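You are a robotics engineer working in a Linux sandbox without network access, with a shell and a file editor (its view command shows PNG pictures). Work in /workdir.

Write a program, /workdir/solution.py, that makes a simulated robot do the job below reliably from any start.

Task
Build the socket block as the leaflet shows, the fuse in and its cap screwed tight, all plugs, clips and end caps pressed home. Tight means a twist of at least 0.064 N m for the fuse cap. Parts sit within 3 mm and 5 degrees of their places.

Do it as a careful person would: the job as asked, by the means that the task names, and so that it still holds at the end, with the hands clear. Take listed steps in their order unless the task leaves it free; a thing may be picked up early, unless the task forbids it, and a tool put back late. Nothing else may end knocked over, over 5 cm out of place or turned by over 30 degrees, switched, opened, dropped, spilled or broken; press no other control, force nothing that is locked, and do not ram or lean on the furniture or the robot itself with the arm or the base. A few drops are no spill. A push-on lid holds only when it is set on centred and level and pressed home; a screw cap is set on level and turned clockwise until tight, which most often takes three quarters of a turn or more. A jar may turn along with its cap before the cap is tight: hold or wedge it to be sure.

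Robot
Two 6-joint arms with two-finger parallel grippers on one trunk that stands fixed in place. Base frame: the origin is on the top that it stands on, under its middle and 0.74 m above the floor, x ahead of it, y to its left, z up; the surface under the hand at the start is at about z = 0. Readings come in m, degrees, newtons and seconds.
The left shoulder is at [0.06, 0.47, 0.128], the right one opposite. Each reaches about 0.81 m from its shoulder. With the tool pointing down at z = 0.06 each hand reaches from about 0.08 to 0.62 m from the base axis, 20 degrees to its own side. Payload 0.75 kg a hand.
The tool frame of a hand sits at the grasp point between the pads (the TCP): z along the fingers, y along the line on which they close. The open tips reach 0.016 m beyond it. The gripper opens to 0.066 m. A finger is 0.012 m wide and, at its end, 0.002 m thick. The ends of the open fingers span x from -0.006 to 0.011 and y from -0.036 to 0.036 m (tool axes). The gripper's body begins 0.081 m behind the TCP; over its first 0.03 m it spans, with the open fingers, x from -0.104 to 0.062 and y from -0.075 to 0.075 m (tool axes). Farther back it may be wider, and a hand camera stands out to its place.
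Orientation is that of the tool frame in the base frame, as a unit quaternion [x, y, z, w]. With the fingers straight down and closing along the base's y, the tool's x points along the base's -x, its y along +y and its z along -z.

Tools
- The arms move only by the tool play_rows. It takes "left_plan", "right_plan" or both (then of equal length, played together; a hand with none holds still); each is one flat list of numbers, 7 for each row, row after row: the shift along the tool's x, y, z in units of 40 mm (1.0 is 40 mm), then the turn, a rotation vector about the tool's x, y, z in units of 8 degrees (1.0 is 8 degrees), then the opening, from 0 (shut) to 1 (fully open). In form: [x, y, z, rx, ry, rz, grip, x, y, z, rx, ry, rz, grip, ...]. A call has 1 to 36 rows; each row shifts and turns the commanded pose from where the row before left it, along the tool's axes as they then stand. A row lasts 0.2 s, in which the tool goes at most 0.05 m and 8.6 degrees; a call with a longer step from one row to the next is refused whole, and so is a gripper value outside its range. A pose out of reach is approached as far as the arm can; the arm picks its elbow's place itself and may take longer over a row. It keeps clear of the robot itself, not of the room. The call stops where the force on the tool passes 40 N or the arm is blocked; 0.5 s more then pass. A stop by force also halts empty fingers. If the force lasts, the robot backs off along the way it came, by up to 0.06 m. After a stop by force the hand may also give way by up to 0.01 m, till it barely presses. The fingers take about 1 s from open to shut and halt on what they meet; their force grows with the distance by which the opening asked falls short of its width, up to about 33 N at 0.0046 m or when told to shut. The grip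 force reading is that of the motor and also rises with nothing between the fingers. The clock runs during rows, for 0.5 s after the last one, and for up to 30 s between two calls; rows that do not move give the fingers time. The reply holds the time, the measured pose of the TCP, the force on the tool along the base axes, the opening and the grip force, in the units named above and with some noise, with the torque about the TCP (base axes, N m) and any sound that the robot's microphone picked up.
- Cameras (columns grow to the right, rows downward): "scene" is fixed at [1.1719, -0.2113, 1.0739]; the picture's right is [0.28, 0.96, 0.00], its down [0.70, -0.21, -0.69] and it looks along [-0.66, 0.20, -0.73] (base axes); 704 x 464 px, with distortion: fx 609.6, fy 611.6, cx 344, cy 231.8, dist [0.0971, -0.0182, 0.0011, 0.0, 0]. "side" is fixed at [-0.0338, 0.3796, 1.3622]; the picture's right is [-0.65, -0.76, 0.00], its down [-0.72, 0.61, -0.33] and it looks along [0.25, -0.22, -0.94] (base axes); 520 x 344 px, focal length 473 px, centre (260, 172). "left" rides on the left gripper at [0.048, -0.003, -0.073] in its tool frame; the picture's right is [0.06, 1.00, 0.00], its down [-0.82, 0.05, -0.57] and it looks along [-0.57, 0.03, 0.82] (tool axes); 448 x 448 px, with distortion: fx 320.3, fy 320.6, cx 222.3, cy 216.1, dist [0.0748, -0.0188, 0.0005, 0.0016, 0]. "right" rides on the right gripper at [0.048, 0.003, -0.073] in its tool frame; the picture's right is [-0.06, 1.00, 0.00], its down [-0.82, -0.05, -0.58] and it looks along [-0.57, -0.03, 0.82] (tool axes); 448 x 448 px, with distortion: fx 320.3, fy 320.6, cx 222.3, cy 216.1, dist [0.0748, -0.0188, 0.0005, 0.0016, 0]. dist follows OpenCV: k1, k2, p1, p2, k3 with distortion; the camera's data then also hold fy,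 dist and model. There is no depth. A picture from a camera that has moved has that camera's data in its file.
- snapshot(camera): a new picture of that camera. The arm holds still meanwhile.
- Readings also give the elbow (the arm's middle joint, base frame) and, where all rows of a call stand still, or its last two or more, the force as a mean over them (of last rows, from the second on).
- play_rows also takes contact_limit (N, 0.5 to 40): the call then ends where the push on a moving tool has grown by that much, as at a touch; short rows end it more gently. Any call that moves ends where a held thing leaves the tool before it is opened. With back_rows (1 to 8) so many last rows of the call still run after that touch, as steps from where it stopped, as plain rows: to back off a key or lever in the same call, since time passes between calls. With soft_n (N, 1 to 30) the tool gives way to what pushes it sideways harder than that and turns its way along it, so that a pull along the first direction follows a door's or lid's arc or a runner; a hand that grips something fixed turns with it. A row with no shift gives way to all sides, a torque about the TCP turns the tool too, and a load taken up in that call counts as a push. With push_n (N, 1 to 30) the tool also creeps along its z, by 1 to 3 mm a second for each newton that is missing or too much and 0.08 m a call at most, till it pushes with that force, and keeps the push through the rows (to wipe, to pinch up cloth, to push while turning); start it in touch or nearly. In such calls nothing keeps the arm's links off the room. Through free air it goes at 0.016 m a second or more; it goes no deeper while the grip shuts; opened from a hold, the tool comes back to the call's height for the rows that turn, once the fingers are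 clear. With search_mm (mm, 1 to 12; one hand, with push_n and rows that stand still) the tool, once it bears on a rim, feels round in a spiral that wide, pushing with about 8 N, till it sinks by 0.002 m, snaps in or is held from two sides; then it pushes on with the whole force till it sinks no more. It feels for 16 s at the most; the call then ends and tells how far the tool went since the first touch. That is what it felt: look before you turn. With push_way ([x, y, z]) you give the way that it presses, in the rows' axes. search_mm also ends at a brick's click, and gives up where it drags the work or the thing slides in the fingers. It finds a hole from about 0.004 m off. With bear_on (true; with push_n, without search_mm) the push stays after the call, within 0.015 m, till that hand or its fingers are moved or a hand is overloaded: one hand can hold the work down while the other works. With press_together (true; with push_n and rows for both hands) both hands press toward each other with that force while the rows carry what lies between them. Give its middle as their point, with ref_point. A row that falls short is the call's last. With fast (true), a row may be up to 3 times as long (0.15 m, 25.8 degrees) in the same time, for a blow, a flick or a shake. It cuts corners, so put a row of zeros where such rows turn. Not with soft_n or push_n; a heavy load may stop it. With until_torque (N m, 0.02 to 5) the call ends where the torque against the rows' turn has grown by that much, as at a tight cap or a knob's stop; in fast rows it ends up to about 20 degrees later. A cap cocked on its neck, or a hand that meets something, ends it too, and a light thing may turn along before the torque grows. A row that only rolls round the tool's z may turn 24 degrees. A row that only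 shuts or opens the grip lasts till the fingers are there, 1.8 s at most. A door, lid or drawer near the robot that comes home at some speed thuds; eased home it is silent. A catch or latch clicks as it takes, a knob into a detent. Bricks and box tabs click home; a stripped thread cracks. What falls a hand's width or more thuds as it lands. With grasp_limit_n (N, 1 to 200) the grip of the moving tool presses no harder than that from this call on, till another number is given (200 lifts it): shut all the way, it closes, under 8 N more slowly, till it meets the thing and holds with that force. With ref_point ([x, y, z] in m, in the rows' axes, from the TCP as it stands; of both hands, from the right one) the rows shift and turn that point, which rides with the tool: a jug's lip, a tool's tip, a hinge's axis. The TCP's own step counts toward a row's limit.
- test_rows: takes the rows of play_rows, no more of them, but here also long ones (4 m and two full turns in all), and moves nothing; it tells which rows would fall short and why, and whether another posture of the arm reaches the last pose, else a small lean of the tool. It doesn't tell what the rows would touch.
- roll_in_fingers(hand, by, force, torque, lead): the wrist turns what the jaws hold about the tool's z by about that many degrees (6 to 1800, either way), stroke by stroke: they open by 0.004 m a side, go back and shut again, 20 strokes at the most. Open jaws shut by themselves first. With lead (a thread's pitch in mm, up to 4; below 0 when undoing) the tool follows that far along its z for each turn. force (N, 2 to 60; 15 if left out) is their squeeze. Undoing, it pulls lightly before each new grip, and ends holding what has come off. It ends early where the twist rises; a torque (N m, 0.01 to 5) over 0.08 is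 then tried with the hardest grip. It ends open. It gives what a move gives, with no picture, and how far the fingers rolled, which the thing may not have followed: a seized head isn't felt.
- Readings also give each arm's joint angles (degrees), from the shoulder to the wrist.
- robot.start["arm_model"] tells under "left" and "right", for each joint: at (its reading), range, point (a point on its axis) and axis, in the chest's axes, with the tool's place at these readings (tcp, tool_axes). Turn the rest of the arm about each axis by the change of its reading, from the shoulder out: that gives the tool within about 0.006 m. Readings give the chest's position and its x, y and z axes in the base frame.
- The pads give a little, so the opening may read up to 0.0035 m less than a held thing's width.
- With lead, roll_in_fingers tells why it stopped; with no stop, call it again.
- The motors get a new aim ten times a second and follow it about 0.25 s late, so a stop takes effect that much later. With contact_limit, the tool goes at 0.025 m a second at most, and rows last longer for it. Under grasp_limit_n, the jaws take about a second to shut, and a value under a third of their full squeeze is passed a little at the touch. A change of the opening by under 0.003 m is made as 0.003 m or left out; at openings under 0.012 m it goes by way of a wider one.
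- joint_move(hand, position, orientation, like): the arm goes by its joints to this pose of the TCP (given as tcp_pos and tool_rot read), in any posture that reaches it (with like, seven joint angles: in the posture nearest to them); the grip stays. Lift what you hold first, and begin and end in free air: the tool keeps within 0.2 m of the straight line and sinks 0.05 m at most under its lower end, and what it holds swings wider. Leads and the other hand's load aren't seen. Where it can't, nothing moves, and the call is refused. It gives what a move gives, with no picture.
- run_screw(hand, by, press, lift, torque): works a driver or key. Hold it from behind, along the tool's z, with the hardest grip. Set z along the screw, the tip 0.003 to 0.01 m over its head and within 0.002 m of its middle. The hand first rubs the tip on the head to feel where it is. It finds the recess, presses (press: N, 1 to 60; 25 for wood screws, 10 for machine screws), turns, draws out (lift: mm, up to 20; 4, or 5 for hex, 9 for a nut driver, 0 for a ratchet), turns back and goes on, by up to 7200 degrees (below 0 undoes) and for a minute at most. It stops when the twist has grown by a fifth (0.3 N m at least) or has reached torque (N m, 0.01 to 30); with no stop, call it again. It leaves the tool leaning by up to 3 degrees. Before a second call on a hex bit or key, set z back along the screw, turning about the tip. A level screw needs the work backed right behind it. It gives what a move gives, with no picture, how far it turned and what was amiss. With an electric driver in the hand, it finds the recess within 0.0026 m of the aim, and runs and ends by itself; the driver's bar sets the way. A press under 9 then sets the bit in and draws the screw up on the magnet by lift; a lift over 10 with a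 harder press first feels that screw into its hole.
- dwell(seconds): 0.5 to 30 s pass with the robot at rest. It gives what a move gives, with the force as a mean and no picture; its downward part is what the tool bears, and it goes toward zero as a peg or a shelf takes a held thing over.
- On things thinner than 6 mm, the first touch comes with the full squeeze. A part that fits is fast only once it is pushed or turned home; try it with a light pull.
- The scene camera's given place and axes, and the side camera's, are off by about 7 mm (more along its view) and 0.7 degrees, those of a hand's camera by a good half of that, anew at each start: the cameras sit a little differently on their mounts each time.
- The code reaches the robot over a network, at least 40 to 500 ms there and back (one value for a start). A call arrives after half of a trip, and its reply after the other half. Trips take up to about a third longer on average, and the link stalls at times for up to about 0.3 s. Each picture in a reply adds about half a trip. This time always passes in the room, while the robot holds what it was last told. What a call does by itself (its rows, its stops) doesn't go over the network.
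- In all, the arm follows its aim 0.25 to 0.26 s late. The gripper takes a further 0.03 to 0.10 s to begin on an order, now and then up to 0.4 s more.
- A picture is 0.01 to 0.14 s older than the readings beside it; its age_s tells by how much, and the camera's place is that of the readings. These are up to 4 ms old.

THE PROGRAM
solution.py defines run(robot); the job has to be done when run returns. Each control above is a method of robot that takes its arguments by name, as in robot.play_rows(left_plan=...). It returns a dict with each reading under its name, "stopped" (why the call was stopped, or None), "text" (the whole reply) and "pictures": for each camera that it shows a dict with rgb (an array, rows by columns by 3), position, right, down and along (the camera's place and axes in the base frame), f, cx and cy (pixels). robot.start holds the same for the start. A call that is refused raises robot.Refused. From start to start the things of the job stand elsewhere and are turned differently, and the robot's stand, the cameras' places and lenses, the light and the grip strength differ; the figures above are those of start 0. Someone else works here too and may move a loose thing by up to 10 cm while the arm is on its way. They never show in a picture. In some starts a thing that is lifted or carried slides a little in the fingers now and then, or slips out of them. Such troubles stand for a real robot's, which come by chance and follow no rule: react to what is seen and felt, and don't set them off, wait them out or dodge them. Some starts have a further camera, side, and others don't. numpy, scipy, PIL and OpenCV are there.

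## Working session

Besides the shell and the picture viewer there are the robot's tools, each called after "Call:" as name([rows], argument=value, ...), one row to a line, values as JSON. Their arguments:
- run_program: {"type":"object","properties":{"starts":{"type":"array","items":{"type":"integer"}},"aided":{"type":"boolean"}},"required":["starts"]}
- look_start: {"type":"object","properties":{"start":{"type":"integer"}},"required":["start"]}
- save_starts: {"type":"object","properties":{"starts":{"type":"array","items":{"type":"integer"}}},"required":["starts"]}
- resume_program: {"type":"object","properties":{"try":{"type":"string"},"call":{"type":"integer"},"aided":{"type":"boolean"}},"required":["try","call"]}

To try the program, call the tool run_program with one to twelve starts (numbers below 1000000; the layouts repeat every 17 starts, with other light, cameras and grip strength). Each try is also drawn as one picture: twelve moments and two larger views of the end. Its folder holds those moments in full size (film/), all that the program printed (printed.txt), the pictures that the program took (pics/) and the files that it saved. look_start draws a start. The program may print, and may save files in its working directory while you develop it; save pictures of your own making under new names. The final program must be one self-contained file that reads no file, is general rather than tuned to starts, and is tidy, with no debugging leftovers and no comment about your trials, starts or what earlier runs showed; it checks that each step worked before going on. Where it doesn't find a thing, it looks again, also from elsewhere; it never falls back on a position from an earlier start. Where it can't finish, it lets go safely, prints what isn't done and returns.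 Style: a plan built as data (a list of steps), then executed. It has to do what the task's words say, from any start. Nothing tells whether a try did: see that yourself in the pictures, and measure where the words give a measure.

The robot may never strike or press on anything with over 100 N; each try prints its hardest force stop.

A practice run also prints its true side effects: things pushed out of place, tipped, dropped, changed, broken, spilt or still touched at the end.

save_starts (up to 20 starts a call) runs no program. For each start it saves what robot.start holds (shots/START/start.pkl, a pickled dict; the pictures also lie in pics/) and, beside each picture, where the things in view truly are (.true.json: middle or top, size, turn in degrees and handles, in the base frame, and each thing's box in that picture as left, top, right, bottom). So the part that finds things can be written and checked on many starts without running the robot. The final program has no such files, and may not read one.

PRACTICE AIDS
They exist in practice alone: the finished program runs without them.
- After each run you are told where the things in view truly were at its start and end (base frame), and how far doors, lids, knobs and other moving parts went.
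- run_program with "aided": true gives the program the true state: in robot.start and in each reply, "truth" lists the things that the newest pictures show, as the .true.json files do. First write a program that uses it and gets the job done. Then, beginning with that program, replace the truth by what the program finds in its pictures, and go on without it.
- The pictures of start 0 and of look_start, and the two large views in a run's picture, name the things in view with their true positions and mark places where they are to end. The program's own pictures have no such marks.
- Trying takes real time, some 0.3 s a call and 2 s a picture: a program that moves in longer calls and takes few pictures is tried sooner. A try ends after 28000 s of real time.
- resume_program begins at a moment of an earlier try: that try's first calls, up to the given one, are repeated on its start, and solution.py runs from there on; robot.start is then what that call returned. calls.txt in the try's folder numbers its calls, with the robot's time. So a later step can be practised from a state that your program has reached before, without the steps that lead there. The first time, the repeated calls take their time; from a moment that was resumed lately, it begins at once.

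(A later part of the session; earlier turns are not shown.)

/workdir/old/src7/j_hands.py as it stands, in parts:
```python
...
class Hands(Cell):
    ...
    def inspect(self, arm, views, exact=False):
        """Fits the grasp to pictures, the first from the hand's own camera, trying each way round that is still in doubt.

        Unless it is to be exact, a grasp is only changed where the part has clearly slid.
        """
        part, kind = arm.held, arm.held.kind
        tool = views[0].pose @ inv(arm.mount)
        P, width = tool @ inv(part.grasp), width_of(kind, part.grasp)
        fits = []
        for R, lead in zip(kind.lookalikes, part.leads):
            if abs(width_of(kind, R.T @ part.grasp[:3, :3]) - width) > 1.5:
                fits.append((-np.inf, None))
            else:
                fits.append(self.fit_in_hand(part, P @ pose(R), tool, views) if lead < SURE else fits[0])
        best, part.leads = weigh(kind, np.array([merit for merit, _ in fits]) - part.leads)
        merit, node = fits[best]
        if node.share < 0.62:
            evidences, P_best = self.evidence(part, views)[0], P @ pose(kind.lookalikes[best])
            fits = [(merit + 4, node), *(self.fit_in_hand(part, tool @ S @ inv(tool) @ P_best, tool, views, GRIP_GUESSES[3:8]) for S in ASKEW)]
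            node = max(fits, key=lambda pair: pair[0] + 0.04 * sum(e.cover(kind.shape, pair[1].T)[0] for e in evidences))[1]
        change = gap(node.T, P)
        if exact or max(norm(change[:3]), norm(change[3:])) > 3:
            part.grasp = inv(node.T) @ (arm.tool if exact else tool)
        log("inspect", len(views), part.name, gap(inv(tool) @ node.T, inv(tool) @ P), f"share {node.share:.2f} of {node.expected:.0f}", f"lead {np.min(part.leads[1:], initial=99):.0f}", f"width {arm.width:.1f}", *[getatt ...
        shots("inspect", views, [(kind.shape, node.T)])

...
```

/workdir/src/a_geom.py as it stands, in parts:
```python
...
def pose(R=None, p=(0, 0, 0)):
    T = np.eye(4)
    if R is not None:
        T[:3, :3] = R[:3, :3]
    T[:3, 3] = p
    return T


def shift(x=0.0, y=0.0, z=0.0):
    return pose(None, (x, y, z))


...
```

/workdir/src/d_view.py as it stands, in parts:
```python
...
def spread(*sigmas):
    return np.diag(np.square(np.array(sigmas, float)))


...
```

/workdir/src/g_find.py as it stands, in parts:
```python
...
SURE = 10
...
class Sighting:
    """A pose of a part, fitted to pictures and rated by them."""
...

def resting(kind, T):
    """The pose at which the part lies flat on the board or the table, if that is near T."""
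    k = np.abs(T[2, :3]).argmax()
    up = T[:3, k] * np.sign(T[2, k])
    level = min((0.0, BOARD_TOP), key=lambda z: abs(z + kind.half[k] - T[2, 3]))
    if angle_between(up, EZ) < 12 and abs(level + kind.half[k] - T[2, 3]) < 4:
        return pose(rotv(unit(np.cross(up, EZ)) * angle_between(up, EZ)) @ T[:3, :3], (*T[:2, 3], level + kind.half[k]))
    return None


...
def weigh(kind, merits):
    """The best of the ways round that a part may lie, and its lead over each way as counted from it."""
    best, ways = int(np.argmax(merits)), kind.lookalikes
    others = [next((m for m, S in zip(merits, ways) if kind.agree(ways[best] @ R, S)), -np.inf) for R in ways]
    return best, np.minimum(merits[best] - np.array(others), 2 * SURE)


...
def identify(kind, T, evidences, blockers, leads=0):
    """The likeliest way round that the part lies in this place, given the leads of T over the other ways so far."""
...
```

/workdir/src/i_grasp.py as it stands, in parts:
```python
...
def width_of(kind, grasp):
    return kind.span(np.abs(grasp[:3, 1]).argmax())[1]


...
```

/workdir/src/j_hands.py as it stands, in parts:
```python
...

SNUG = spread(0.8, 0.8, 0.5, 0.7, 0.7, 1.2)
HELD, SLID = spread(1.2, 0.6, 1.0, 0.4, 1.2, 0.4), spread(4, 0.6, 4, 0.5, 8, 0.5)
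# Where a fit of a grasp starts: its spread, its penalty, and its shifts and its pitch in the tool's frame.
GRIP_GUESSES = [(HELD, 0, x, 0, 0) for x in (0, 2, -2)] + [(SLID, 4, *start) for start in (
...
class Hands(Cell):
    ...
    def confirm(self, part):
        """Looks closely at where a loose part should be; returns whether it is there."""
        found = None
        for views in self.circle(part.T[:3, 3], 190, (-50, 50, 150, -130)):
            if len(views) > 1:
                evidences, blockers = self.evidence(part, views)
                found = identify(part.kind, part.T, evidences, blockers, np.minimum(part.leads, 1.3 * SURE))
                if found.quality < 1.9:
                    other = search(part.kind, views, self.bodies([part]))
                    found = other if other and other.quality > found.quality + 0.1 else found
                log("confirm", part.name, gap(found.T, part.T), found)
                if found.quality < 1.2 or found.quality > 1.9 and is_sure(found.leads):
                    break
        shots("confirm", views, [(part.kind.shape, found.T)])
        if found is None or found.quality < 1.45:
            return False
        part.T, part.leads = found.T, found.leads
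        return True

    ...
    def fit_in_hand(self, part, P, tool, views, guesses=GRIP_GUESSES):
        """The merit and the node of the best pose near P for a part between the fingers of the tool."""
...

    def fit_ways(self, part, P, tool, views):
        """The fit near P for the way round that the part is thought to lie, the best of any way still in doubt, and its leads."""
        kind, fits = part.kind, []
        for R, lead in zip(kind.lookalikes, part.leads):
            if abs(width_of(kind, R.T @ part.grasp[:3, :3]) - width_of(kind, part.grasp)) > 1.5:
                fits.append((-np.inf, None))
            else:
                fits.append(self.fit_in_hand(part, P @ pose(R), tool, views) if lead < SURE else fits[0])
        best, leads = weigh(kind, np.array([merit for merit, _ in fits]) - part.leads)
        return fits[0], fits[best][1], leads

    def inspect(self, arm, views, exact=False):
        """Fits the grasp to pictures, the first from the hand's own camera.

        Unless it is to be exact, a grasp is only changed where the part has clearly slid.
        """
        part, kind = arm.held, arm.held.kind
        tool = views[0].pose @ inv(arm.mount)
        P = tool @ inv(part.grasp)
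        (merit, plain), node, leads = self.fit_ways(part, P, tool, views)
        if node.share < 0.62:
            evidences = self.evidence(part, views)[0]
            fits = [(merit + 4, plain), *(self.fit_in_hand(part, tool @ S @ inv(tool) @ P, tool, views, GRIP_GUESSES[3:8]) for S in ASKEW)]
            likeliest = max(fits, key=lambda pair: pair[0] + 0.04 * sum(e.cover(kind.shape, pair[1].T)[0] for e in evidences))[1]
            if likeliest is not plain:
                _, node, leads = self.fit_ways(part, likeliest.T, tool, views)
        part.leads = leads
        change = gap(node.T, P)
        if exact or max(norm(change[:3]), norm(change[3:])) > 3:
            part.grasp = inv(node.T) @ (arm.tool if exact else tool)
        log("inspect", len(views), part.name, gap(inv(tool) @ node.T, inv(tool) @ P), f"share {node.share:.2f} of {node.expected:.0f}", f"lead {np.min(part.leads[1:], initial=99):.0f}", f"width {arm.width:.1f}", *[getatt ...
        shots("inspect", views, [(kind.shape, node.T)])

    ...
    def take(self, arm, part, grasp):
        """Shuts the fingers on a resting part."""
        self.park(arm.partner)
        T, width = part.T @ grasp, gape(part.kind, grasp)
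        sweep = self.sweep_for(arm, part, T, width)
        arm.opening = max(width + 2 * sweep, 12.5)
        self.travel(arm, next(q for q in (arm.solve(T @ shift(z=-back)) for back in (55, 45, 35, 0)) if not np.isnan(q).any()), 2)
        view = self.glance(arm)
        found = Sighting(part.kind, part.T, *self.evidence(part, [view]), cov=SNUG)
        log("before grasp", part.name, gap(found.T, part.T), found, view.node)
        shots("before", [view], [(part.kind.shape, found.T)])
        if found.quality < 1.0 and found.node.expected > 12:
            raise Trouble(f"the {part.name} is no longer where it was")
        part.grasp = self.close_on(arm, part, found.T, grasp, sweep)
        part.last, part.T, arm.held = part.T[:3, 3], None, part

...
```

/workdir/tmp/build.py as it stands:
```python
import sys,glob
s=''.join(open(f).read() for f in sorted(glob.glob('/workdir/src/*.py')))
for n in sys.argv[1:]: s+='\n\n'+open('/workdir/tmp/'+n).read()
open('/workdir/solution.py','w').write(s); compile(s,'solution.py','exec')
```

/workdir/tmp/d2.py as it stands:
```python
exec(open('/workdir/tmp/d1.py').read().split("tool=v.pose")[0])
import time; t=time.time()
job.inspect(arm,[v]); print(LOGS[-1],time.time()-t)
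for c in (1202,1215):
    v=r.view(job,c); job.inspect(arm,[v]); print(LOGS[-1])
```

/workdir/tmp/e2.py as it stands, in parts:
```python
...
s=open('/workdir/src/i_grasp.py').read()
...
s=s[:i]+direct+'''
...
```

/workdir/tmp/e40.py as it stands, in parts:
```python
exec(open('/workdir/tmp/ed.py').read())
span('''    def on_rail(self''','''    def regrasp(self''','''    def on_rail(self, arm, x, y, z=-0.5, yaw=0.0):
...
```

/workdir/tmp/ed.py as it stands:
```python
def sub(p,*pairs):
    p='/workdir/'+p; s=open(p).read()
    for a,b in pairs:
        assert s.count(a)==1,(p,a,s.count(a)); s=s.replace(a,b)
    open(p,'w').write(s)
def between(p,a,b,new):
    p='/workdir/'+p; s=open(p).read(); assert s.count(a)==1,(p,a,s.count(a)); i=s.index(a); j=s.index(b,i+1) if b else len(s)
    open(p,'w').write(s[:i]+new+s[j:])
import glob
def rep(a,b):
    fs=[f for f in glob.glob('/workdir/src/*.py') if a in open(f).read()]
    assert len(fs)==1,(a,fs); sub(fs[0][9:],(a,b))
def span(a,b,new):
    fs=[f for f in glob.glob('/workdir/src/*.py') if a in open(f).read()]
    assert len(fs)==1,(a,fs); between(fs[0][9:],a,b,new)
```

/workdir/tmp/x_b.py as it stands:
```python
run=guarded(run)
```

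```bash
cd /workdir && export OMP_NUM_THREADS=1 && cat > tmp/e1.py <<'EOF'
exec(open('/workdir/tmp/ed.py').read())
span('''    def fit_ways(self, part, P, tool, views):''','''    def inspect(self, arm''','''    def fit_ways(self, arm, P, tool, views):
        """Fits near P each way round that the jaws' width and earlier pictures leave in doubt; returns the best fit and its leads."""
        part, kind = arm.held, arm.held.kind
        misfit = np.abs([width_of(kind, R.T @ part.grasp[:3, :3]) - PAD_GIVE - arm.width for R in kind.lookalikes])
        leads = part.leads + 7 * np.maximum(misfit - misfit.min() - 0.3, 0)
        fits = [self.fit_in_hand(part, P @ pose(R), tool, views) if lead < leads.min() + SURE else None for R, lead in zip(kind.lookalikes, leads)]
        best, leads = weigh(kind, np.array([(fit or fits[leads.argmin()])[0] for fit in fits]) - leads)
        return fits[best], leads

''')
rep('''        (merit, plain), node, leads = self.fit_ways(part, P, tool, views)
''','''        (merit, node), leads = self.fit_ways(arm, P, tool, views)
''')
rep('''(merit + 4, plain), *(''','''(merit + 4, node), *(''')
rep('''            if likeliest is not plain:
                _, node, leads = self.fit_ways(part, likeliest.T, tool, views)
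''','''            if likeliest is not node:
                (_, node), leads = self.fit_ways(arm, likeliest.T, tool, views)
''')
rep('''SNUG = spread(0.8, 0.8, 0.5, 0.7, 0.7, 1.2)
''','''SNUG = spread(0.8, 0.8, 0.5, 0.7, 0.7, 1.2)
PAD_GIVE = 0.7
''')
rep('''                found = identify(part.kind, part.T, evidences, blockers, np.minimum(part.leads, 1.3 * SURE))
''','''                T = nearby(part.kind, part.T, evidences, blockers)
                found = identify(part.kind, T, evidences, blockers, np.minimum(part.leads, 1.3 * SURE))
''')
rep('''def resting(kind, T):''','''def nearby(kind, T, evidences, blockers):
    """The best pose for a part that may have shifted by some millimetres from T."""
    starts = [shift(x, y) @ T for x, y in itertools.product((0, -3, 3), repeat=2)]
    return max((Sighting(kind, start, evidences, blockers, (6, 4, 3, 2)) for start in starts), key=lambda s: s.merit).T


def resting(kind, T):''')
rep('''        if found.quality < 1.0 and found.node.expected > 12:''','''        if found.quality < 1.0 and found.edges < 0.68 and found.node.expected > 12:''')
EOF
python3 tmp/e1.py; sed -i 's/(fit or fits\[leads.argmin()\])\[0\] for fit in fits/(pair or fits[leads.argmin()])[0] for pair in fits/' src/j_hands.py; python3 tmp/d2.py | tail -3; cat src/i_grasp.py
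```

```text
inspect 1 outlet tester [-1.1   0.02 15.44 -0.27  0.59  0.  ] share 0.91 of 92 lead 9 width 34.9 <cam 0.72/106 ok> 1.9120204448699951
inspect 1 outlet tester [ 0.17  0.06 -0.12 -0.15 -0.54  0.07] share 0.85 of 92 lead 11 width 34.9 <cam 0.00/0 UNTRUSTED>
inspect 1 outlet tester [ 3.    0.03 -0.74 -0.01 11.5   0.07] share 0.93 of 91 lead 11 width 34.9 <cam 0.00/0 UNTRUSTED>


# ---------------------------------------------------------------- grasps and regrasps

TIP, PAD_MIDDLE = 16.0, 3.0
PAD = shift(PAD_MIDDLE, 0, 8)
NARROW, SHALLOW = 2.5, 6.5
# The tool's tilt that costs as much as half a hand-over, and the elbow's bend below which a pose costs more.
Needs = collections.namedtuple("Needs", "lean bend")
CASUAL = Needs(60, 0)


def room_of(tools, widths, sweep, solids, table=True):
    """The clearance of the gripper at each of the poses."""
    out = np.empty(len(tools))
    for width in np.unique(widths):
        points, pad = gripper_skin(float(width), min(sweep, (OPEN - width) / 2))
        chosen = widths == width
        out[chosen] = (clearance(apply(tools[chosen], points), solids, 12, table) - pad).min(-1)
    return out


@functools.lru_cache(maxsize=None)
def grasps_of(kind):
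    """The ways to hold a kind of part: the tool's poses in its frame, the widths, and the costs."""
    rows = []
    for k in kind.jaws:
        i, j = (k + 1) % 3, (k + 2) % 3
        middle, width = kind.span(k)
        for angle, flip in itertools.product(range(0, 360, 15), (1, -1)):
            along = np.cos(np.radians(angle)) * np.eye(3)[i] + np.sin(np.radians(angle)) * np.eye(3)[j]
            R = axes(along, flip * np.eye(3)[k])
            length, breadth = (1 / np.abs(R[:, n] / kind.half).max() for n in (2, 0))
            square = angle % 90 == 0
            depths = {length + 3, length + 6} if k == 2 else {min(d, max(2 * length - 3.5, length + 2)) for d in (10, 17, 25)[:3 - kind.stands]}
            depths |= {SHALLOW} if square and k < 2 and length > 12 else set()
            for depth, aside in itertools.product(depths, (0, breadth - 5.5, 5.5 - breadth) if square and breadth > 8.5 and k < 2 else (0,)):
                place = middle + (depth - length - TIP) * along + (aside - PAD_MIDDLE) * R[:, 0]
                cost = 0.1 * max(0, 17 - depth) + 0.04 * abs(aside) + 0.2 * (not square) + 0.15 * max(0, width / 2 - 25)
                cost += (k == 2) + 3 * (depth == SHALLOW and length > 12)
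                rows += [(turn(EZ, spin) @ pose(R, place), width, cost) for spin in (range(0, 180, 30) if kind.is_round else (0,))]
    T, width, cost = (np.array(column) for column in zip(*rows))
    keep = room_of(T, width + 1.2, 0.0, kind.shape.solids, False) > 0.3
    return T[keep], width[keep], cost[keep]


@functools.lru_cache(maxsize=None)
def slanting_grasps_of(kind):
    """The same for fingers that meet the part at a slant, so that it turns between them as they shut."""
    T, _, cost = grasps_of(kind)
    slants = np.array([-26, -13, 13, 26])
    T = np.concatenate([T @ PAD @ turn(EX, slant) @ inv(PAD) for slant in slants])
    width, cost = np.ceil([gape(kind, grasp) for grasp in T]), (cost + np.abs(slants[:, None]) / 13).ravel()
    keep = width < OPEN - 2 * NARROW
    return T[keep], width[keep], cost[keep]


def gape(kind, grasp):
    """The opening in which the part just fits between the fingers."""
    x, y, z = apply(inv(grasp), kind.skin).T
    return max(width_of(kind, grasp), 2 * np.abs(y[(np.abs(x - PAD_MIDDLE) < 6 + 0.3 * (TIP - z)) & (z < TIP)]).max(initial=0))


def pinched(kind, grasp):
    """The nearest grasp in which the part lies flat and in the middle between the fingers."""
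    P = inv(grasp)
    if kind.is_round:
        P = P @ turn(EZ, heading(P[1, :3]))
    k = np.abs(P[1, :3]).argmax()
    normal = P[:3, k] * np.sign(P[1, k])
    R, middle = rotv(unit(np.cross(normal, EY)) * angle_between(normal, EY)) @ P[:3, :3], kind.span(k)[0]
    return inv(pose(R, apply(P, middle) * (1, 0, 1) - R @ middle))


def width_of(kind, grasp):
    return kind.span(np.abs(grasp[:3, 1]).argmax())[1]


def posture_cost(q):
    """Grows towards the stretched and the folded arm, the straight wrist and the ends of the rolls; infinite out of reach."""
    cost = (np.maximum(35 - q[..., 2], 0) / 20) ** 2 + (np.maximum(q[..., 2] - 128, 0) / 8) ** 2 + (np.maximum(40 - q[..., 4], 0) / 20) ** 2
    return np.nan_to_num(cost + (q[..., 3] / 110) ** 2 + (q[..., 5] / 200) ** 4, nan=np.inf)


def strain(q, needs):
    """The cost of working with a stretched arm."""
    return (np.nan_to_num(np.maximum(needs.bend - q[..., 2], 0)) / 7) ** 2


@functools.lru_cache(maxsize=None)
def meeting_places():
    turns = Rotation.random(2500, random_state=0).as_matrix()
    return np.array([pose(R, (260 + 40 * (k % 3), 50 * (k // 3 % 3 - 1), 190 + 50 * (k // 9 % 2))) for k, R in enumerate(turns)])


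def meeting(cell, holder, grasp, approach):
    """A pose in the air for a held part at which the other arm can take these poses in the part's frame."""
    places, other = cell.calibration.base @ meeting_places(), holder.partner
    own, others = holder.solve(places @ grasp), [other.solve(places @ T) for T in approach]
    cost = posture_cost(own) + posture_cost(holder.solve(places @ grasp @ shift(z=-50))) + sum(posture_cost(q) for q in others)
    solids = cell.obstacles()
    for k in np.argsort(cost)[:25]:
        if np.isfinite(cost[k]) and all(np.abs(q[k] - others[0][k]).max() < 60 for q in others):
            tools = places[k] @ np.array([grasp, *approach])
            links = holder.solids(own[k])[-2:]
            if (room_of(tools, np.full(len(tools), OPEN), 0.0, solids) > 4.9).all() and \
                    (room_of(tools[1:], np.full(len(approach), OPEN), 0.0, links) > 4.9).all():
                return places[k]
    return None


def resting_places(cell, part):
    """Poses on the table between the arms in which the part lies still."""
    kind, base, solids = part.kind, cell.calibration.base, cell.obstacles(but=[part])
    ups = [EZ] if kind.stands else [EZ, -EZ] if kind.is_round else [EX, -EX, EY, -EY, -EZ]
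    found = []
    for up, (x, level), aside in itertools.product(ups, ((-74, BOARD_TOP), (-155, 0)), (0, -45, 45)):
        height = np.abs(up) @ kind.half
        if height < 1.9 * np.sort(kind.half * (1 - np.abs(up)))[1]:
            poses = np.array([pose(rot(EZ, yaw) @ axes(up, (1, 1, 1) if kind.is_round else np.roll(up, 1)).T,
                                   (x, base[1, 3] + aside, level + height)) for yaw in range(0, 1 if kind.is_round else 360, 30)])
            room = clearance(apply(poses, kind.skin), solids[1:], table=False).min(-1)
            if not (aside and any(norm(T[:3, 3] - (x, base[1, 3], level + height)) < 1 for T in found)):
                found += list(poses[room > 4])
    return found


class Holds:
    """What it costs to hold a part at its stations, which are its goals, the places to rest it, and the place where it lies.

    A hold is an arm and a grasp. The costs are hopeful until a station has been checked for collisions.
    later is a pose to which the part is slid from its goal.
    """

    def __init__(self, cell, part, grasps, goals, needs, later=None, rests=()):
        self.cell, self.part, self.later = cell, part, later
        self.T, self.width, self.cost = grasps
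        self.holder = cell.holder(part)
        if self.holder:
            self.T, self.cost = np.r_[self.T, [part.grasp]], np.r_[self.cost, 0]
            self.width = np.r_[self.width, width_of(part.kind, part.grasp)]
        for failed in part.failures:
            self.cost = self.cost + 3 * (np.linalg.norm(self.T[:, :3, 1:3] - failed[:3, 1:3], axis=(1, 2)) < 0.2)
        self.solids = cell.obstacles(but=[part])
        self.stations = np.array([*goals, *rests] + ([] if self.holder else [part.T]))
        self.goals, self.rests = slice(len(goals)), slice(len(goals), len(goals) + len(rests))
        self.costs = np.array([self.hope(T, needs if k < len(goals) else CASUAL) for k, T in enumerate(self.stations)])
        self.checked = np.zeros(len(self.stations), bool)

    def hope(self, T, needs):
        """The cost of each hold at a station if nothing is in the way."""
        tools = T @ self.T
        tilt = np.degrees(np.arccos(np.clip(-tools[:, 2, 2], -1, 1)))
        hull = np.concatenate([solid.points for solid in make_gripper(20.0)])
        open_ = np.flatnonzero((tilt < 62) & (apply(tools, hull)[..., 2].min(1) > 0.5))
        costs = np.full((2, len(tools)), np.inf, np.float32)
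        tools = tools[open_]
        off_centre = np.linalg.norm((tools @ PAD)[:, :2, 3] - T[:2, 3], axis=1)
        for arm in self.cell.arms:
            q = arm.solve(np.array([tools, shift(z=self.part.kind.tip + 25) @ tools, tools @ shift(z=-35)]))
            jump = np.where(np.abs(q - q[0]).max((0, 2)) < 45, 0, np.inf)
            unfit = strain(q[0], needs) + 2 * (tilt[open_] / needs.lean) ** 2 + 2 * off_centre / needs.lean
            costs[arm.index, open_] = posture_cost(q).max(0) + jump + self.cost[open_] + unfit
        return costs

    def check(self, k):
        open_ = np.flatnonzero(np.isfinite(self.costs[k]).any(0))
        room = room_of(self.stations[k] @ self.T[open_], self.width[open_], NARROW, self.solids)
        if self.later is not None and k < self.goals.stop:
            room = np.minimum(room, room_of(self.later @ self.T[open_], self.width[open_], NARROW, self.solids) - 3.5)
        self.costs[k][:, open_] += np.select([room > 0.3, room > -1.5], [0.8 * np.maximum(3 - room, 0), 10 - 4 * room], np.inf)
        self.checked[k] = True

    def direct(self):
        """The cost, the arm and the grasp of the best single hold from where the part rests to the first goal."""
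        for k in (0, len(self.stations) - 1):
            self.check(k)
        costs = self.costs[0] + self.costs[-1]
        a, g = np.unravel_index(costs.argmin(), costs.shape)
        return costs[a, g], self.cell.arms[a], self.T[g]


class Planner(Holds):
    """Finds the cheapest chain of holds that takes a part from where it is to one of the goals, over rests and hand-overs."""
    RELAY, HANDOVER = 3.0, 4.0

    def __init__(self, cell, part, goals, needs, later=None):
        super().__init__(cell, part, grasps_of(part.kind), goals, needs, later, resting_places(cell, part))
        abreast, facing = (np.float32(self.T[:, :3, k] @ self.T[:, :3, k].T) for k in (1, 2))
        cost = self.cost.astype(np.float32)
        self.passes = np.array([np.where(facing < 0.3, self.HANDOVER + 0.8 * facing ** 2 + 0.6 * abreast ** 2 + cost[:, None] + cost, np.inf)] * 2)
        self.compared = np.zeros(len(self.T), bool)

    def compare(self, g):
        """Checks which grasps leave room for the fingers of this one."""
        open_ = np.flatnonzero(np.isfinite(self.passes[:, g]).any(0) & ~self.compared)
        if len(open_):
            hand = make_gripper(self.width[g], min(NARROW + 1, (OPEN - self.width[g]) / 2))
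            room = room_of(inv(self.T[g]) @ self.T[open_], self.width[open_], NARROW + 1, hand, False)
            extra = np.select([room > 2, room > 0], [0.7 * np.maximum(5.5 - room, 0), 10 - 2 * room], np.inf)
            self.passes[:, g, open_] += extra
            self.passes[:, open_, g] += extra
        self.compared[g] = True

    def chain(self):
        """The cheapest chain at the costs known so far: its cost, and its moves as (what, arm, grasp, station or grasp)."""
        levels, rests = [self.costs[self.goals].min(0)], self.costs[self.rests]
        for _ in range(3):
            onward = (rests + levels[-1]).min((1, 2), initial=np.inf)
            by_table = (rests + onward[:, None, None]).min(0, initial=np.inf) + self.RELAY
            levels.append(np.minimum.reduce([levels[-1], by_table, (self.passes + levels[-1][::-1, None, :]).min(2)]))
        if self.holder:
            a, g = self.holder.index, len(self.T) - 1
            total, moves = levels[-1][a, g], []
        else:
            a, g = np.unravel_index((self.costs[-1] + levels[-1]).argmin(), levels[-1].shape)
            total, moves = self.costs[-1, a, g] + levels[-1][a, g], [("pick", a, g, len(self.stations) - 1)]
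        for n in (2, 1, 0):
            if np.isfinite(total) and levels[n + 1][a, g] < levels[n][a, g]:
                passing = self.passes[a, g] + levels[n][1 - a]
                if passing.min() <= levels[n + 1][a, g]:
                    moves.append(("pass", a, g, passing.argmin()))
                    a, g = 1 - a, passing.argmin()
                else:
                    r = self.rests.start + (rests[:, a, g] + (rests + levels[n]).min((1, 2))).argmin()
                    moves.append(("put", a, g, r))
                    a, g = np.unravel_index((self.costs[r] + levels[n]).argmin(), levels[n].shape)
                    moves.append(("pick", a, g, r))
        return total, moves + [("fit", a, g, self.costs[self.goals, a, g].argmin())]

    def plan(self):
        """The cost and the moves, each as (what, arm, the grasp taken or kept, the part's pose); no moves if none works."""
        if not self.holder:
            self.check(len(self.stations) - 1)
        for _ in range(600):
            total, moves = self.chain()
            if not np.isfinite(total):
                break
            stations = {k for what, _, _, k in moves if what != "pass" and not self.checked[k]}
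            pairs = [(g, k) for what, _, g, k in moves if what == "pass" and not (self.compared[g] or self.compared[k])]
            for k in stations:
                self.check(k)
            for g, k in pairs:
                self.compare(g if moves[0][2] == g else k)
            if stations or pairs:
                continue
            out = []
            for what, a, g, k in moves:
                arm = self.cell.arms[a]
                place = meeting(self.cell, arm, self.T[g], [self.T[k], self.T[k] @ shift(z=-60)]) if what == "pass" else self.stations[k]
                if place is None:
                    self.passes[a, g, k] = np.inf
                    break
                out.append((what, arm, self.T[k if what == "pass" else g], place))
            else:
                return total, out
        return np.inf, []
```

```bash
cd /workdir && grep -a "TROUBLE\|FAILED\|BLOCKED\|ADRIFT\|MEND" runs/027_start3[0-6]/log.txt | sed 's/runs.027_start//; s/.log.txt//; s/  */ /g' | cut -c1-120
```

```text
30:[73] BLOCKED left [-0.24 0.94 -2.5 0.01 0.04 0.15] [-0.8, 2.1, 0.9]
30:[413] TROUBLE Trouble("the white outlet does not go under the rail's lips") 
30:[716] TROUBLE Trouble("the red outlet does not go under the rail's lips") 
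30:[806] TROUBLE Trouble("the red outlet does not go under the rail's lips") 
30:[1455] TROUBLE Trouble('the left hand did not get the clip') 
30:[1681] TROUBLE Trouble('the outlet tester is no longer where it was') 
30:[1875] TROUBLE Trouble('the right hand did not get the phone charger') 
30:[1976] BLOCKED right [-0.34 -1.24 -4.44 -0.31 0.27 -0.29] [-6.5, -13.1, -2.4]
30:[1977] TROUBLE Trouble('the purple stick finds no way into its place') 
31:[57] TROUBLE Trouble('the end cap is no longer where it was') 
31:[627] TROUBLE Trouble("the charger module does not go under the rail's lips") 
31:[725] TROUBLE Trouble("the charger module does not go under the rail's lips") 
31:[1223] TROUBLE Trouble('the clip is not in its place') 
31:[1468] TROUBLE Trouble('the left arm does not reach') 
32:[142] TROUBLE Trouble('the right hand did not get the switch module') 
32:[155] BLOCKED right [ 1.9 2.26 4.3 0.41 -0.56 -0.19] [-18.0, -18.0, -3.8]
32:[157] TROUBLE Trouble('the right hand did not get the switch module') 
32:[575] BLOCKED left [ 2.06 3.04 -10.49 0.91 0.47 -0.35] [-3.7, 1.1, 4.8]
32:[577] TROUBLE Trouble('the left hand did not get the end cap') 
32:[894] TROUBLE Trouble('the clip does not go in') 
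32:[933] TROUBLE Trouble('the clip is not in its place') 
32:[1245] BLOCKED left [-0.09 -0.2 -2.92 0.08 0.23 0.28] [-11.1, 4.1, 21.2]
33:[296] TROUBLE Trouble('the white outlet is no longer where it was') 
33:[303] TROUBLE Trouble('the white outlet is no longer where it was') 
33:[311] TROUBLE Trouble('the white outlet is no longer where it was') 
33:[609] BLOCKED left [-0.55 1.55 -2.85 0.4 0.12 0.14] [2.7, -6.7, 2.2]
34:[727] TROUBLE Trouble("the data module does not go under the rail's lips") 
34:[808] TROUBLE Trouble("the data module does not go under the rail's lips") 
34:[889] TROUBLE Trouble("the data module does not go under the rail's lips") 
34:[977] TROUBLE Trouble("the data module does not go under the rail's lips") 
34:[1482] TROUBLE Trouble('the clip is not in its place') 
35:[366] BLOCKED left [-0.93 1.8 -3.13 0.12 0.18 0.12] [-4.1, 4.3, -4.6]
35:[368] TROUBLE Trouble('the left hand did not get the red outlet') 
35:[453] TROUBLE Slip('the charger module slipped out of the right hand') 
35:[1332] TROUBLE Trouble('the right hand did not get the phone charger') 
35:[1343] BLOCKED right [-9.98 4.32 -1.79 -0.48 -0.01 1.21] [2.0, -17.0, 4.1]
35:[1345] TROUBLE Trouble('the right hand did not get the phone charger') 
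35:[1348] TROUBLE Trouble('the right arm does not reach') 
36:[937] TROUBLE Trouble('the clip does not go in') 
36:[1525] MEND end cap {'snap': 11, 'pop': 1}
36:[1529] TROUBLE Trouble('no hand can press the end cap home') 
36:[1533] TROUBLE Trouble('no hand can press the end cap home') 
36:[1537] TROUBLE Trouble('no hand can press the end cap home') 
36:[1541] TROUBLE Trouble('no hand can press the end cap home') 
36:[1546] TROUBLE Trouble('the end cap does not go home') 
36:[1585] MEND end cap {'snap': 12, 'pop': 2}
36:[1613] MEND white stick {'snap': 12, 'pop': 2}
36:[1640] MEND teal stick {'snap': 12, 'pop': 2}
36:[1665] MEND pink stick {'snap': 12, 'pop': 2}
36:[1690] MEND purple stick {'snap': 12, 'pop': 2}
36:[1715] MEND phone charger {'snap': 12, 'pop': 2}
36:[1746] MEND plug timer {'snap': 12, 'pop': 2}
36:[1771] MEND outlet tester {'snap': 12, 'pop': 2}
36:[1798] MEND clip {'snap': 12, 'pop': 2}
36:[1825] MEND clip {'snap': 12, 'pop': 2}
```

```bash
cd /workdir && python3 tmp/build.py dev.py x_b.py
```

```text
(no output)
```

Call:
run_program(starts=[37,38,39,40,41,42,43,44])

```text
start 37: the program ran to its end; ended at 2753 s after 1459 calls; force stops 0; side effects: none; picture: runs/029_start37/film.png
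truly, at the start (base frame, m): switch module middle [0.481, 0.005, 0.033], turned -112.0 degrees; white outlet module middle [0.495, 0.414, 0.03], turned 59.0 degrees; grey outlet module middle [0.482, -0.085, 0.03], turned -118.0 degrees; red outlet module middle [0.47, 0.075, 0.03], turned -90.0 degrees; charger module middle [0.429, -0.178, 0.03], turned 83.0 degrees; data module middle [0.501, 0.161, 0.03], turned -91.0 degrees; fuse middle [0.375, -0.34, 0.028], turned -90.0 degrees; end cap middle [0.215, 0.316, 0.021], turned 180.0 degrees; end cap middle [0.348, 0.26, 0.019], turned 62.0 degrees; fuse cap middle [0.481, -0.282, 0.02], turned -4.0 degrees; cord clip middle [0.261, -0.401, 0.011], turned -91.0 degrees; cord clip middle [0.392, -0.297, 0.019], turned 131.0 degrees; outlet tester middle [0.255, 0.39, 0.044], turned 0.0 degrees; plug timer middle [0.335, 0.338, 0.033], turned 87.0 degrees; phone charger middle [0.33, 0.468, 0.019], turned -179.0 degrees; memory stick middle [0.24, -0.265, 0.042], turned 0.0 degrees
truly, at the end (base frame, m): switch module middle [0.314, 0.163, 0.041], turned -90.0 degrees; white outlet module middle [0.313, 0.113, 0.038], turned -90.0 degrees; grey outlet module middle [0.313, 0.063, 0.038], turned -90.0 degrees; red outlet module middle [0.314, 0.013, 0.038], turned -90.0 degrees; charger module middle [0.313, -0.04, 0.038], turned -90.0 degrees; data module middle [0.313, -0.09, 0.038], turned -90.0 degrees; end cap middle [0.314, -0.124, 0.031], turned 90.0 degrees; end cap middle [0.314, 0.197, 0.031], turned 90.0 degrees; fuse cap middle [0.314, 0.153, 0.068], turned 35.0 degrees; cord clip middle [0.361, -0.039, 0.025], turned -90.0 degrees; cord clip middle [0.361, 0.111, 0.025], turned 90.0 degrees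; outlet tester middle [0.313, 0.113, 0.069], turned 0.0 degrees; plug timer middle [0.313, 0.064, 0.067], turned 0.0 degrees; phone charger middle [0.314, 0.014, 0.067], turned 0.0 degrees; memory stick middle [0.313, -0.028, 0.074], turned 180.0 degrees; card reader middle [0.313, -0.052, 0.071], turned 0.0 degrees
The socket block is built.

start 38: the program ran to its end; ended at 2705 s after 1392 calls; force stops 1, the hardest at 40 N; side effects: none; picture: runs/029_start38/film.png
truly, at the start (base frame, m): switch module middle [0.433, -0.062, 0.033], turned 71.0 degrees; white outlet module middle [0.486, 0.331, 0.03], turned 99.0 degrees; grey outlet module middle [0.433, -0.15, 0.03], turned -6.0 degrees; red outlet module middle [0.47, 0.025, 0.03], turned -90.0 degrees; charger module middle [0.453, -0.241, 0.03], turned 175.0 degrees; data module middle [0.47, 0.105, 0.03], turned -90.0 degrees; fuse middle [0.375, -0.39, 0.028], turned -90.0 degrees; end cap middle [0.175, 0.35, 0.014], turned 180.0 degrees; end cap middle [0.402, 0.232, 0.019], turned 2.0 degrees; fuse cap middle [0.546, -0.344, 0.011], turned -89.0 degrees; cord clip middle [0.264, -0.412, 0.022], turned -90.0 degrees; cord clip middle [0.36, -0.46, 0.011], turned -73.0 degrees; outlet tester middle [0.305, 0.269, 0.026], turned 11.0 degrees; plug timer middle [0.476, 0.208, 0.03], turned 58.0 degrees; phone charger middle [0.357, 0.386, 0.025], turned 68.0 degrees; memory stick middle [0.24, -0.315, 0.042], turned 0.0 degrees
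truly, at the end (base frame, m): switch module middle [0.314, 0.112, 0.041], turned -90.0 degrees; white outlet module middle [0.314, 0.063, 0.038], turned -90.0 degrees; grey outlet module middle [0.314, 0.013, 0.038], turned -90.0 degrees; red outlet module middle [0.314, -0.04, 0.038], turned -91.0 degrees; charger module middle [0.314, -0.09, 0.038], turned -90.0 degrees; data module middle [0.313, -0.14, 0.038], turned -90.0 degrees; end cap middle [0.314, -0.174, 0.031], turned 90.0 degrees; end cap middle [0.314, 0.147, 0.031], turned 90.0 degrees; fuse cap middle [0.314, 0.102, 0.068], turned -168.0 degrees; cord clip middle [0.361, 0.061, 0.025], turned 90.0 degrees; cord clip middle [0.361, -0.089, 0.025], turned 90.0 degrees; outlet tester middle [0.314, 0.063, 0.069], turned 0.0 degrees; plug timer middle [0.314, 0.013, 0.067], turned 0.0 degrees; phone charger middle [0.314, -0.04, 0.067], turned -1.0 degrees; memory stick middle [0.313, -0.079, 0.074], turned 0.0 degrees; card reader middle [0.313, -0.103, 0.071], turned -180.0 degrees
The socket block is built.

start 39: the program ran to its end; ended at 3159 s after 1584 calls; force stops 1, the hardest at 40 N; side effects: none; picture: runs/029_start39/film.png
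truly, at the start (base frame, m): switch module middle [0.47, -0.005, 0.033], turned -90.0 degrees; white outlet module middle [0.417, 0.258, 0.03], turned -61.0 degrees; grey outlet module middle [0.47, -0.085, 0.03], turned -90.0 degrees; red outlet module middle [0.488, 0.069, 0.03], turned 6.0 degrees; charger module middle [0.396, -0.183, 0.03], turned -123.0 degrees; data module middle [0.47, 0.155, 0.03], turned -90.0 degrees; fuse middle [0.375, -0.34, 0.028], turned -90.0 degrees; end cap middle [0.179, 0.359, 0.015], turned -180.0 degrees; end cap middle [0.334, 0.255, 0.019], turned 77.0 degrees; fuse cap middle [0.487, -0.293, 0.02], turned 137.0 degrees; cord clip middle [0.152, -0.333, 0.009], turned 123.0 degrees; cord clip middle [0.421, -0.384, 0.019], turned -84.0 degrees; outlet tester middle [0.25, 0.327, 0.029], turned -178.0 degrees; plug timer middle [0.343, 0.344, 0.03], turned -81.0 degrees; phone charger middle [0.489, 0.448, 0.025], turned -8.0 degrees; memory stick middle [0.24, -0.265, 0.042], turned 0.0 degrees
truly, at the end (base frame, m): switch module middle [0.315, 0.16, 0.041], turned -90.0 degrees; white outlet module middle [0.315, 0.11, 0.038], turned -90.0 degrees; grey outlet module middle [0.315, 0.06, 0.038], turned -90.0 degrees; red outlet module middle [0.315, 0.009, 0.038], turned -90.0 degrees; charger module middle [0.314, -0.041, 0.038], turned -90.0 degrees; data module middle [0.314, -0.092, 0.038], turned -90.0 degrees; fuse middle [0.315, 0.15, 0.058], turned -58.0 degrees; end cap middle [0.314, -0.126, 0.031], turned 90.0 degrees; end cap middle [0.315, 0.194, 0.031], turned 89.0 degrees; fuse cap middle [0.315, 0.15, 0.068], turned 102.0 degrees; cord clip middle [0.362, 0.109, 0.025], turned 90.0 degrees; cord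 clip middle [0.362, -0.041, 0.025], turned 89.0 degrees; outlet tester middle [0.315, 0.11, 0.069], turned 0.0 degrees; plug timer middle [0.315, 0.06, 0.067], turned 0.0 degrees; phone charger middle [0.315, 0.009, 0.068], turned 0.0 degrees; memory stick middle [0.311, -0.029, 0.076], turned 0.0 degrees
The socket block is built.

start 40: the program ran to its end; ended at 3237 s after 1716 calls; force stops 0; side effects: none; picture: runs/029_start40/film.png
truly, at the start (base frame, m): switch module middle [0.47, 0.045, 0.033], turned -90.0 degrees; white outlet module middle [0.506, 0.401, 0.03], turned 8.0 degrees; grey outlet module middle [0.497, -0.039, 0.03], turned -173.0 degrees; red outlet module middle [0.47, 0.125, 0.03], turned -90.0 degrees; charger module middle [0.483, -0.149, 0.03], turned -45.0 degrees; data module middle [0.439, 0.213, 0.03], turned -173.0 degrees; fuse middle [0.375, -0.29, 0.028], turned -90.0 degrees; end cap middle [0.178, 0.35, 0.009], turned 19.0 degrees; end cap middle [0.476, 0.327, 0.019], turned -167.0 degrees; fuse cap middle [0.489, -0.217, 0.02], turned -50.0 degrees; cord clip middle [0.215, -0.281, 0.019], turned 77.0 degrees; cord clip middle [0.305, -0.362, 0.011], turned -91.0 degrees; outlet tester middle [0.297, 0.466, 0.026], turned -177.0 degrees; plug timer middle [0.433, 0.523, 0.026], turned -119.0 degrees; phone charger middle [0.383, 0.439, 0.025], turned 176.0 degrees; memory stick middle [0.24, -0.215, 0.042], turned 0.0 degrees
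truly, at the end (base frame, m): switch module middle [0.314, 0.212, 0.041], turned -91.0 degrees; white outlet module middle [0.314, 0.162, 0.038], turned -91.0 degrees; grey outlet module middle [0.314, 0.112, 0.038], turned -91.0 degrees; red outlet module middle [0.314, 0.062, 0.038], turned -91.0 degrees; charger module middle [0.314, 0.012, 0.038], turned -89.0 degrees; data module middle [0.314, -0.041, 0.038], turned -90.0 degrees; end cap middle [0.314, -0.075, 0.031], turned -90.0 degrees; end cap middle [0.314, 0.246, 0.031], turned -91.0 degrees; fuse cap middle [0.314, 0.202, 0.068], turned -71.0 degrees; cord clip middle [0.361, 0.16, 0.025], turned 90.0 degrees; cord clip middle [0.361, 0.01, 0.025], turned 89.0 degrees; outlet tester middle [0.314, 0.162, 0.069], turned -1.0 degrees; plug timer middle [0.314, 0.112, 0.067], turned -1.0 degrees; phone charger middle [0.314, 0.062, 0.067], turned -1.0 degrees; memory stick middle [0.314, 0.024, 0.074], turned 2.0 degrees; card reader middle [0.314, 0.0, 0.071], turned -179.0 degrees
The socket block is built.

start 41: the program ran to its end; ended at 2572 s after 1520 calls; force stops 0; side effects: none; picture: runs/029_start41/film.png
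truly, at the start (base frame, m): switch module middle [0.449, -0.059, 0.033], turned -33.0 degrees; white outlet module middle [0.47, 0.185, 0.03], turned -90.0 degrees; grey outlet module middle [0.438, -0.17, 0.03], turned 39.0 degrees; red outlet module middle [0.492, 0.021, 0.03], turned -7.0 degrees; charger module middle [0.371, -0.259, 0.03], turned -21.0 degrees; data module middle [0.489, 0.105, 0.03], turned 54.0 degrees; fuse middle [0.375, -0.39, 0.028], turned -90.0 degrees; end cap middle [0.259, 0.25, 0.033], turned -90.0 degrees; end cap middle [0.307, 0.228, 0.019], turned 176.0 degrees; fuse cap middle [0.549, -0.374, 0.01], turned 87.0 degrees; cord clip middle [0.23, -0.355, 0.019], turned 101.0 degrees; cord clip middle [0.364, -0.428, 0.019], turned -76.0 degrees; outlet tester middle [0.148, 0.266, 0.016], turned -20.0 degrees; plug timer middle [0.475, 0.262, 0.03], turned 57.0 degrees; phone charger middle [0.441, 0.418, 0.019], turned 174.0 degrees; memory stick middle [0.24, -0.315, 0.042], turned 0.0 degrees
truly, at the end (base frame, m): switch module middle [0.313, 0.112, 0.041], turned -90.0 degrees; white outlet module middle [0.313, 0.063, 0.038], turned -90.0 degrees; grey outlet module middle [0.313, 0.012, 0.038], turned -90.0 degrees; red outlet module middle [0.313, -0.038, 0.038], turned -90.0 degrees; charger module middle [0.313, -0.088, 0.038], turned -90.0 degrees; data module middle [0.313, -0.14, 0.038], turned -90.0 degrees; end cap middle [0.313, 0.146, 0.031], turned -90.0 degrees; end cap middle [0.313, -0.174, 0.031], turned -90.0 degrees; fuse cap middle [0.313, 0.102, 0.068], turned -105.0 degrees; cord clip middle [0.36, -0.089, 0.025], turned 90.0 degrees; cord clip middle [0.36, 0.061, 0.025], turned 90.0 degrees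; outlet tester middle [0.313, 0.063, 0.069], turned 0.0 degrees; plug timer middle [0.313, 0.012, 0.067], turned 0.0 degrees; phone charger middle [0.313, -0.038, 0.067], turned 0.0 degrees; memory stick middle [0.313, -0.076, 0.074], turned 0.0 degrees; card reader middle [0.313, -0.1, 0.071], turned 0.0 degrees
The socket block is built.

start 42: the program ran to its end; ended at 2563 s after 1439 calls; force stops 0; side effects: none; picture: runs/029_start42/film.png
truly, at the start (base frame, m): switch module middle [0.47, -0.055, 0.033], turned -90.0 degrees; white outlet module middle [0.338, 0.393, 0.03], turned 86.0 degrees; grey outlet module middle [0.47, -0.135, 0.03], turned -90.0 degrees; red outlet module middle [0.47, 0.025, 0.03], turned -90.0 degrees; charger module middle [0.427, -0.216, 0.03], turned 179.0 degrees; data module middle [0.47, 0.105, 0.03], turned -90.0 degrees; fuse middle [0.375, -0.39, 0.028], turned -90.0 degrees; end cap middle [0.177, 0.244, 0.014], turned -180.0 degrees; end cap middle [0.37, 0.21, 0.019], turned -95.0 degrees; fuse cap middle [0.44, -0.413, 0.02], turned 165.0 degrees; cord clip middle [0.205, -0.403, 0.019], turned 178.0 degrees; cord clip middle [0.341, -0.363, 0.019], turned -124.0 degrees; outlet tester middle [0.196, 0.349, 0.024], turned -140.0 degrees; plug timer middle [0.391, 0.466, 0.029], turned 103.0 degrees; phone charger middle [0.539, 0.286, 0.022], turned 136.0 degrees; memory stick middle [0.24, -0.315, 0.042], turned 0.0 degrees
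truly, at the end (base frame, m): switch module middle [0.315, 0.111, 0.041], turned -90.0 degrees; white outlet module middle [0.314, 0.061, 0.038], turned -90.0 degrees; grey outlet module middle [0.314, 0.007, 0.038], turned -90.0 degrees; red outlet module middle [0.314, -0.042, 0.038], turned -90.0 degrees; charger module middle [0.314, -0.092, 0.038], turned -90.0 degrees; data module middle [0.314, -0.143, 0.038], turned -90.0 degrees; end cap middle [0.314, -0.176, 0.031], turned 90.0 degrees; end cap middle [0.315, 0.144, 0.031], turned 90.0 degrees; fuse cap middle [0.315, 0.101, 0.068], turned 119.0 degrees; cord clip middle [0.361, -0.091, 0.025], turned 90.0 degrees; cord clip middle [0.362, 0.059, 0.025], turned 90.0 degrees; outlet tester middle [0.314, 0.061, 0.069], turned 0.0 degrees; plug timer middle [0.314, 0.007, 0.067], turned 0.0 degrees; phone charger middle [0.314, -0.043, 0.067], turned 0.0 degrees; memory stick middle [0.314, -0.081, 0.074], turned 0.0 degrees; card reader middle [0.314, -0.104, 0.071], turned -179.0 degrees
The socket block is built.

start 43: the program ran to its end; ended at 2869 s after 1473 calls; force stops 0; side effects: none; picture: runs/029_start43/film.png
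truly, at the start (base frame, m): switch module middle [0.45, 0.002, 0.033], turned -151.0 degrees; white outlet module middle [0.448, 0.47, 0.027], turned 145.0 degrees; grey outlet module middle [0.47, -0.085, 0.03], turned -90.0 degrees; red outlet module middle [0.47, 0.075, 0.03], turned -90.0 degrees; charger module middle [0.467, -0.229, 0.03], turned -153.0 degrees; data module middle [0.425, 0.175, 0.03], turned 144.0 degrees; fuse middle [0.375, -0.34, 0.028], turned -90.0 degrees; end cap middle [0.241, 0.331, 0.022], turned 94.0 degrees; end cap middle [0.428, 0.269, 0.019], turned -174.0 degrees; fuse cap middle [0.471, -0.309, 0.02], turned -66.0 degrees; cord clip middle [0.188, -0.354, 0.011], turned -160.0 degrees; cord clip middle [0.305, -0.396, 0.015], turned -80.0 degrees; outlet tester middle [0.15, 0.3, 0.016], turned -91.0 degrees; plug timer middle [0.382, 0.348, 0.03], turned -3.0 degrees; phone charger middle [0.527, 0.382, 0.025], turned -150.0 degrees; memory stick middle [0.24, -0.265, 0.042], turned 0.0 degrees
truly, at the end (base frame, m): switch module middle [0.313, 0.163, 0.041], turned -90.0 degrees; white outlet module middle [0.313, 0.113, 0.038], turned -90.0 degrees; grey outlet module middle [0.313, 0.063, 0.038], turned -90.0 degrees; red outlet module middle [0.314, 0.011, 0.038], turned -90.0 degrees; charger module middle [0.313, -0.04, 0.038], turned -90.0 degrees; data module middle [0.313, -0.09, 0.038], turned -90.0 degrees; end cap middle [0.314, -0.124, 0.031], turned 90.0 degrees; end cap middle [0.314, 0.197, 0.031], turned 90.0 degrees; fuse cap middle [0.313, 0.153, 0.068], turned 165.0 degrees; cord clip middle [0.361, -0.039, 0.025], turned -90.0 degrees; cord clip middle [0.361, 0.111, 0.025], turned 90.0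 degrees; outlet tester middle [0.313, 0.113, 0.069], turned 0.0 degrees; plug timer middle [0.313, 0.063, 0.067], turned 0.0 degrees; phone charger middle [0.314, 0.011, 0.067], turned 0.0 degrees; memory stick middle [0.313, -0.028, 0.074], turned 180.0 degrees; card reader middle [0.313, -0.052, 0.071], turned 0.0 degrees
The socket block is built.

start 44: the program ran to its end; ended at 3143 s after 1479 calls; force stops 0; side effects: none; picture: runs/029_start44/film.png
truly, at the start (base frame, m): switch module middle [0.45, -0.018, 0.033], turned 139.0 degrees; white outlet module middle [0.395, 0.466, 0.028], turned 45.0 degrees; grey outlet module middle [0.488, -0.095, 0.03], turned 172.0 degrees; red outlet module middle [0.47, 0.075, 0.03], turned -90.0 degrees; charger module middle [0.464, -0.225, 0.03], turned 157.0 degrees; data module middle [0.47, 0.155, 0.03], turned -90.0 degrees; fuse middle [0.375, -0.34, 0.028], turned -90.0 degrees; end cap middle [0.26, 0.3, 0.033], turned -90.0 degrees; end cap middle [0.352, 0.258, 0.019], turned 72.0 degrees; fuse cap middle [0.446, -0.295, 0.02], turned 92.0 degrees; cord clip middle [0.174, -0.285, 0.009], turned -113.0 degrees; cord clip middle [0.321, -0.374, 0.019], turned -75.0 degrees; outlet tester middle [0.173, 0.308, 0.016], turned 93.0 degrees; plug timer middle [0.434, 0.28, 0.03], turned 75.0 degrees; phone charger middle [0.325, 0.484, 0.015], turned -75.0 degrees; memory stick middle [0.24, -0.265, 0.042], turned 0.0 degrees
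truly, at the end (base frame, m): switch module middle [0.314, 0.162, 0.041], turned -90.0 degrees; white outlet module middle [0.315, 0.112, 0.038], turned -90.0 degrees; grey outlet module middle [0.315, 0.062, 0.038], turned -90.0 degrees; red outlet module middle [0.314, 0.012, 0.038], turned -90.0 degrees; charger module middle [0.314, -0.039, 0.038], turned -90.0 degrees; data module middle [0.315, -0.09, 0.038], turned -90.0 degrees; end cap middle [0.315, 0.196, 0.031], turned -90.0 degrees; end cap middle [0.314, -0.124, 0.031], turned 90.0 degrees; fuse cap middle [0.314, 0.152, 0.068], turned 16.0 degrees; cord clip middle [0.361, -0.039, 0.025], turned 90.0 degrees; cord clip middle [0.361, 0.111, 0.025], turned 90.0 degrees; outlet tester middle [0.315, 0.112, 0.069], turned 0.0 degrees; plug timer middle [0.315, 0.063, 0.067], turned 0.0 degrees; phone charger middle [0.314, 0.012, 0.068], turned 0.0 degrees; memory stick middle [0.314, -0.027, 0.074], turned 0.0 degrees; card reader middle [0.314, -0.051, 0.071], turned 180.0 degrees
The socket block is built.
```

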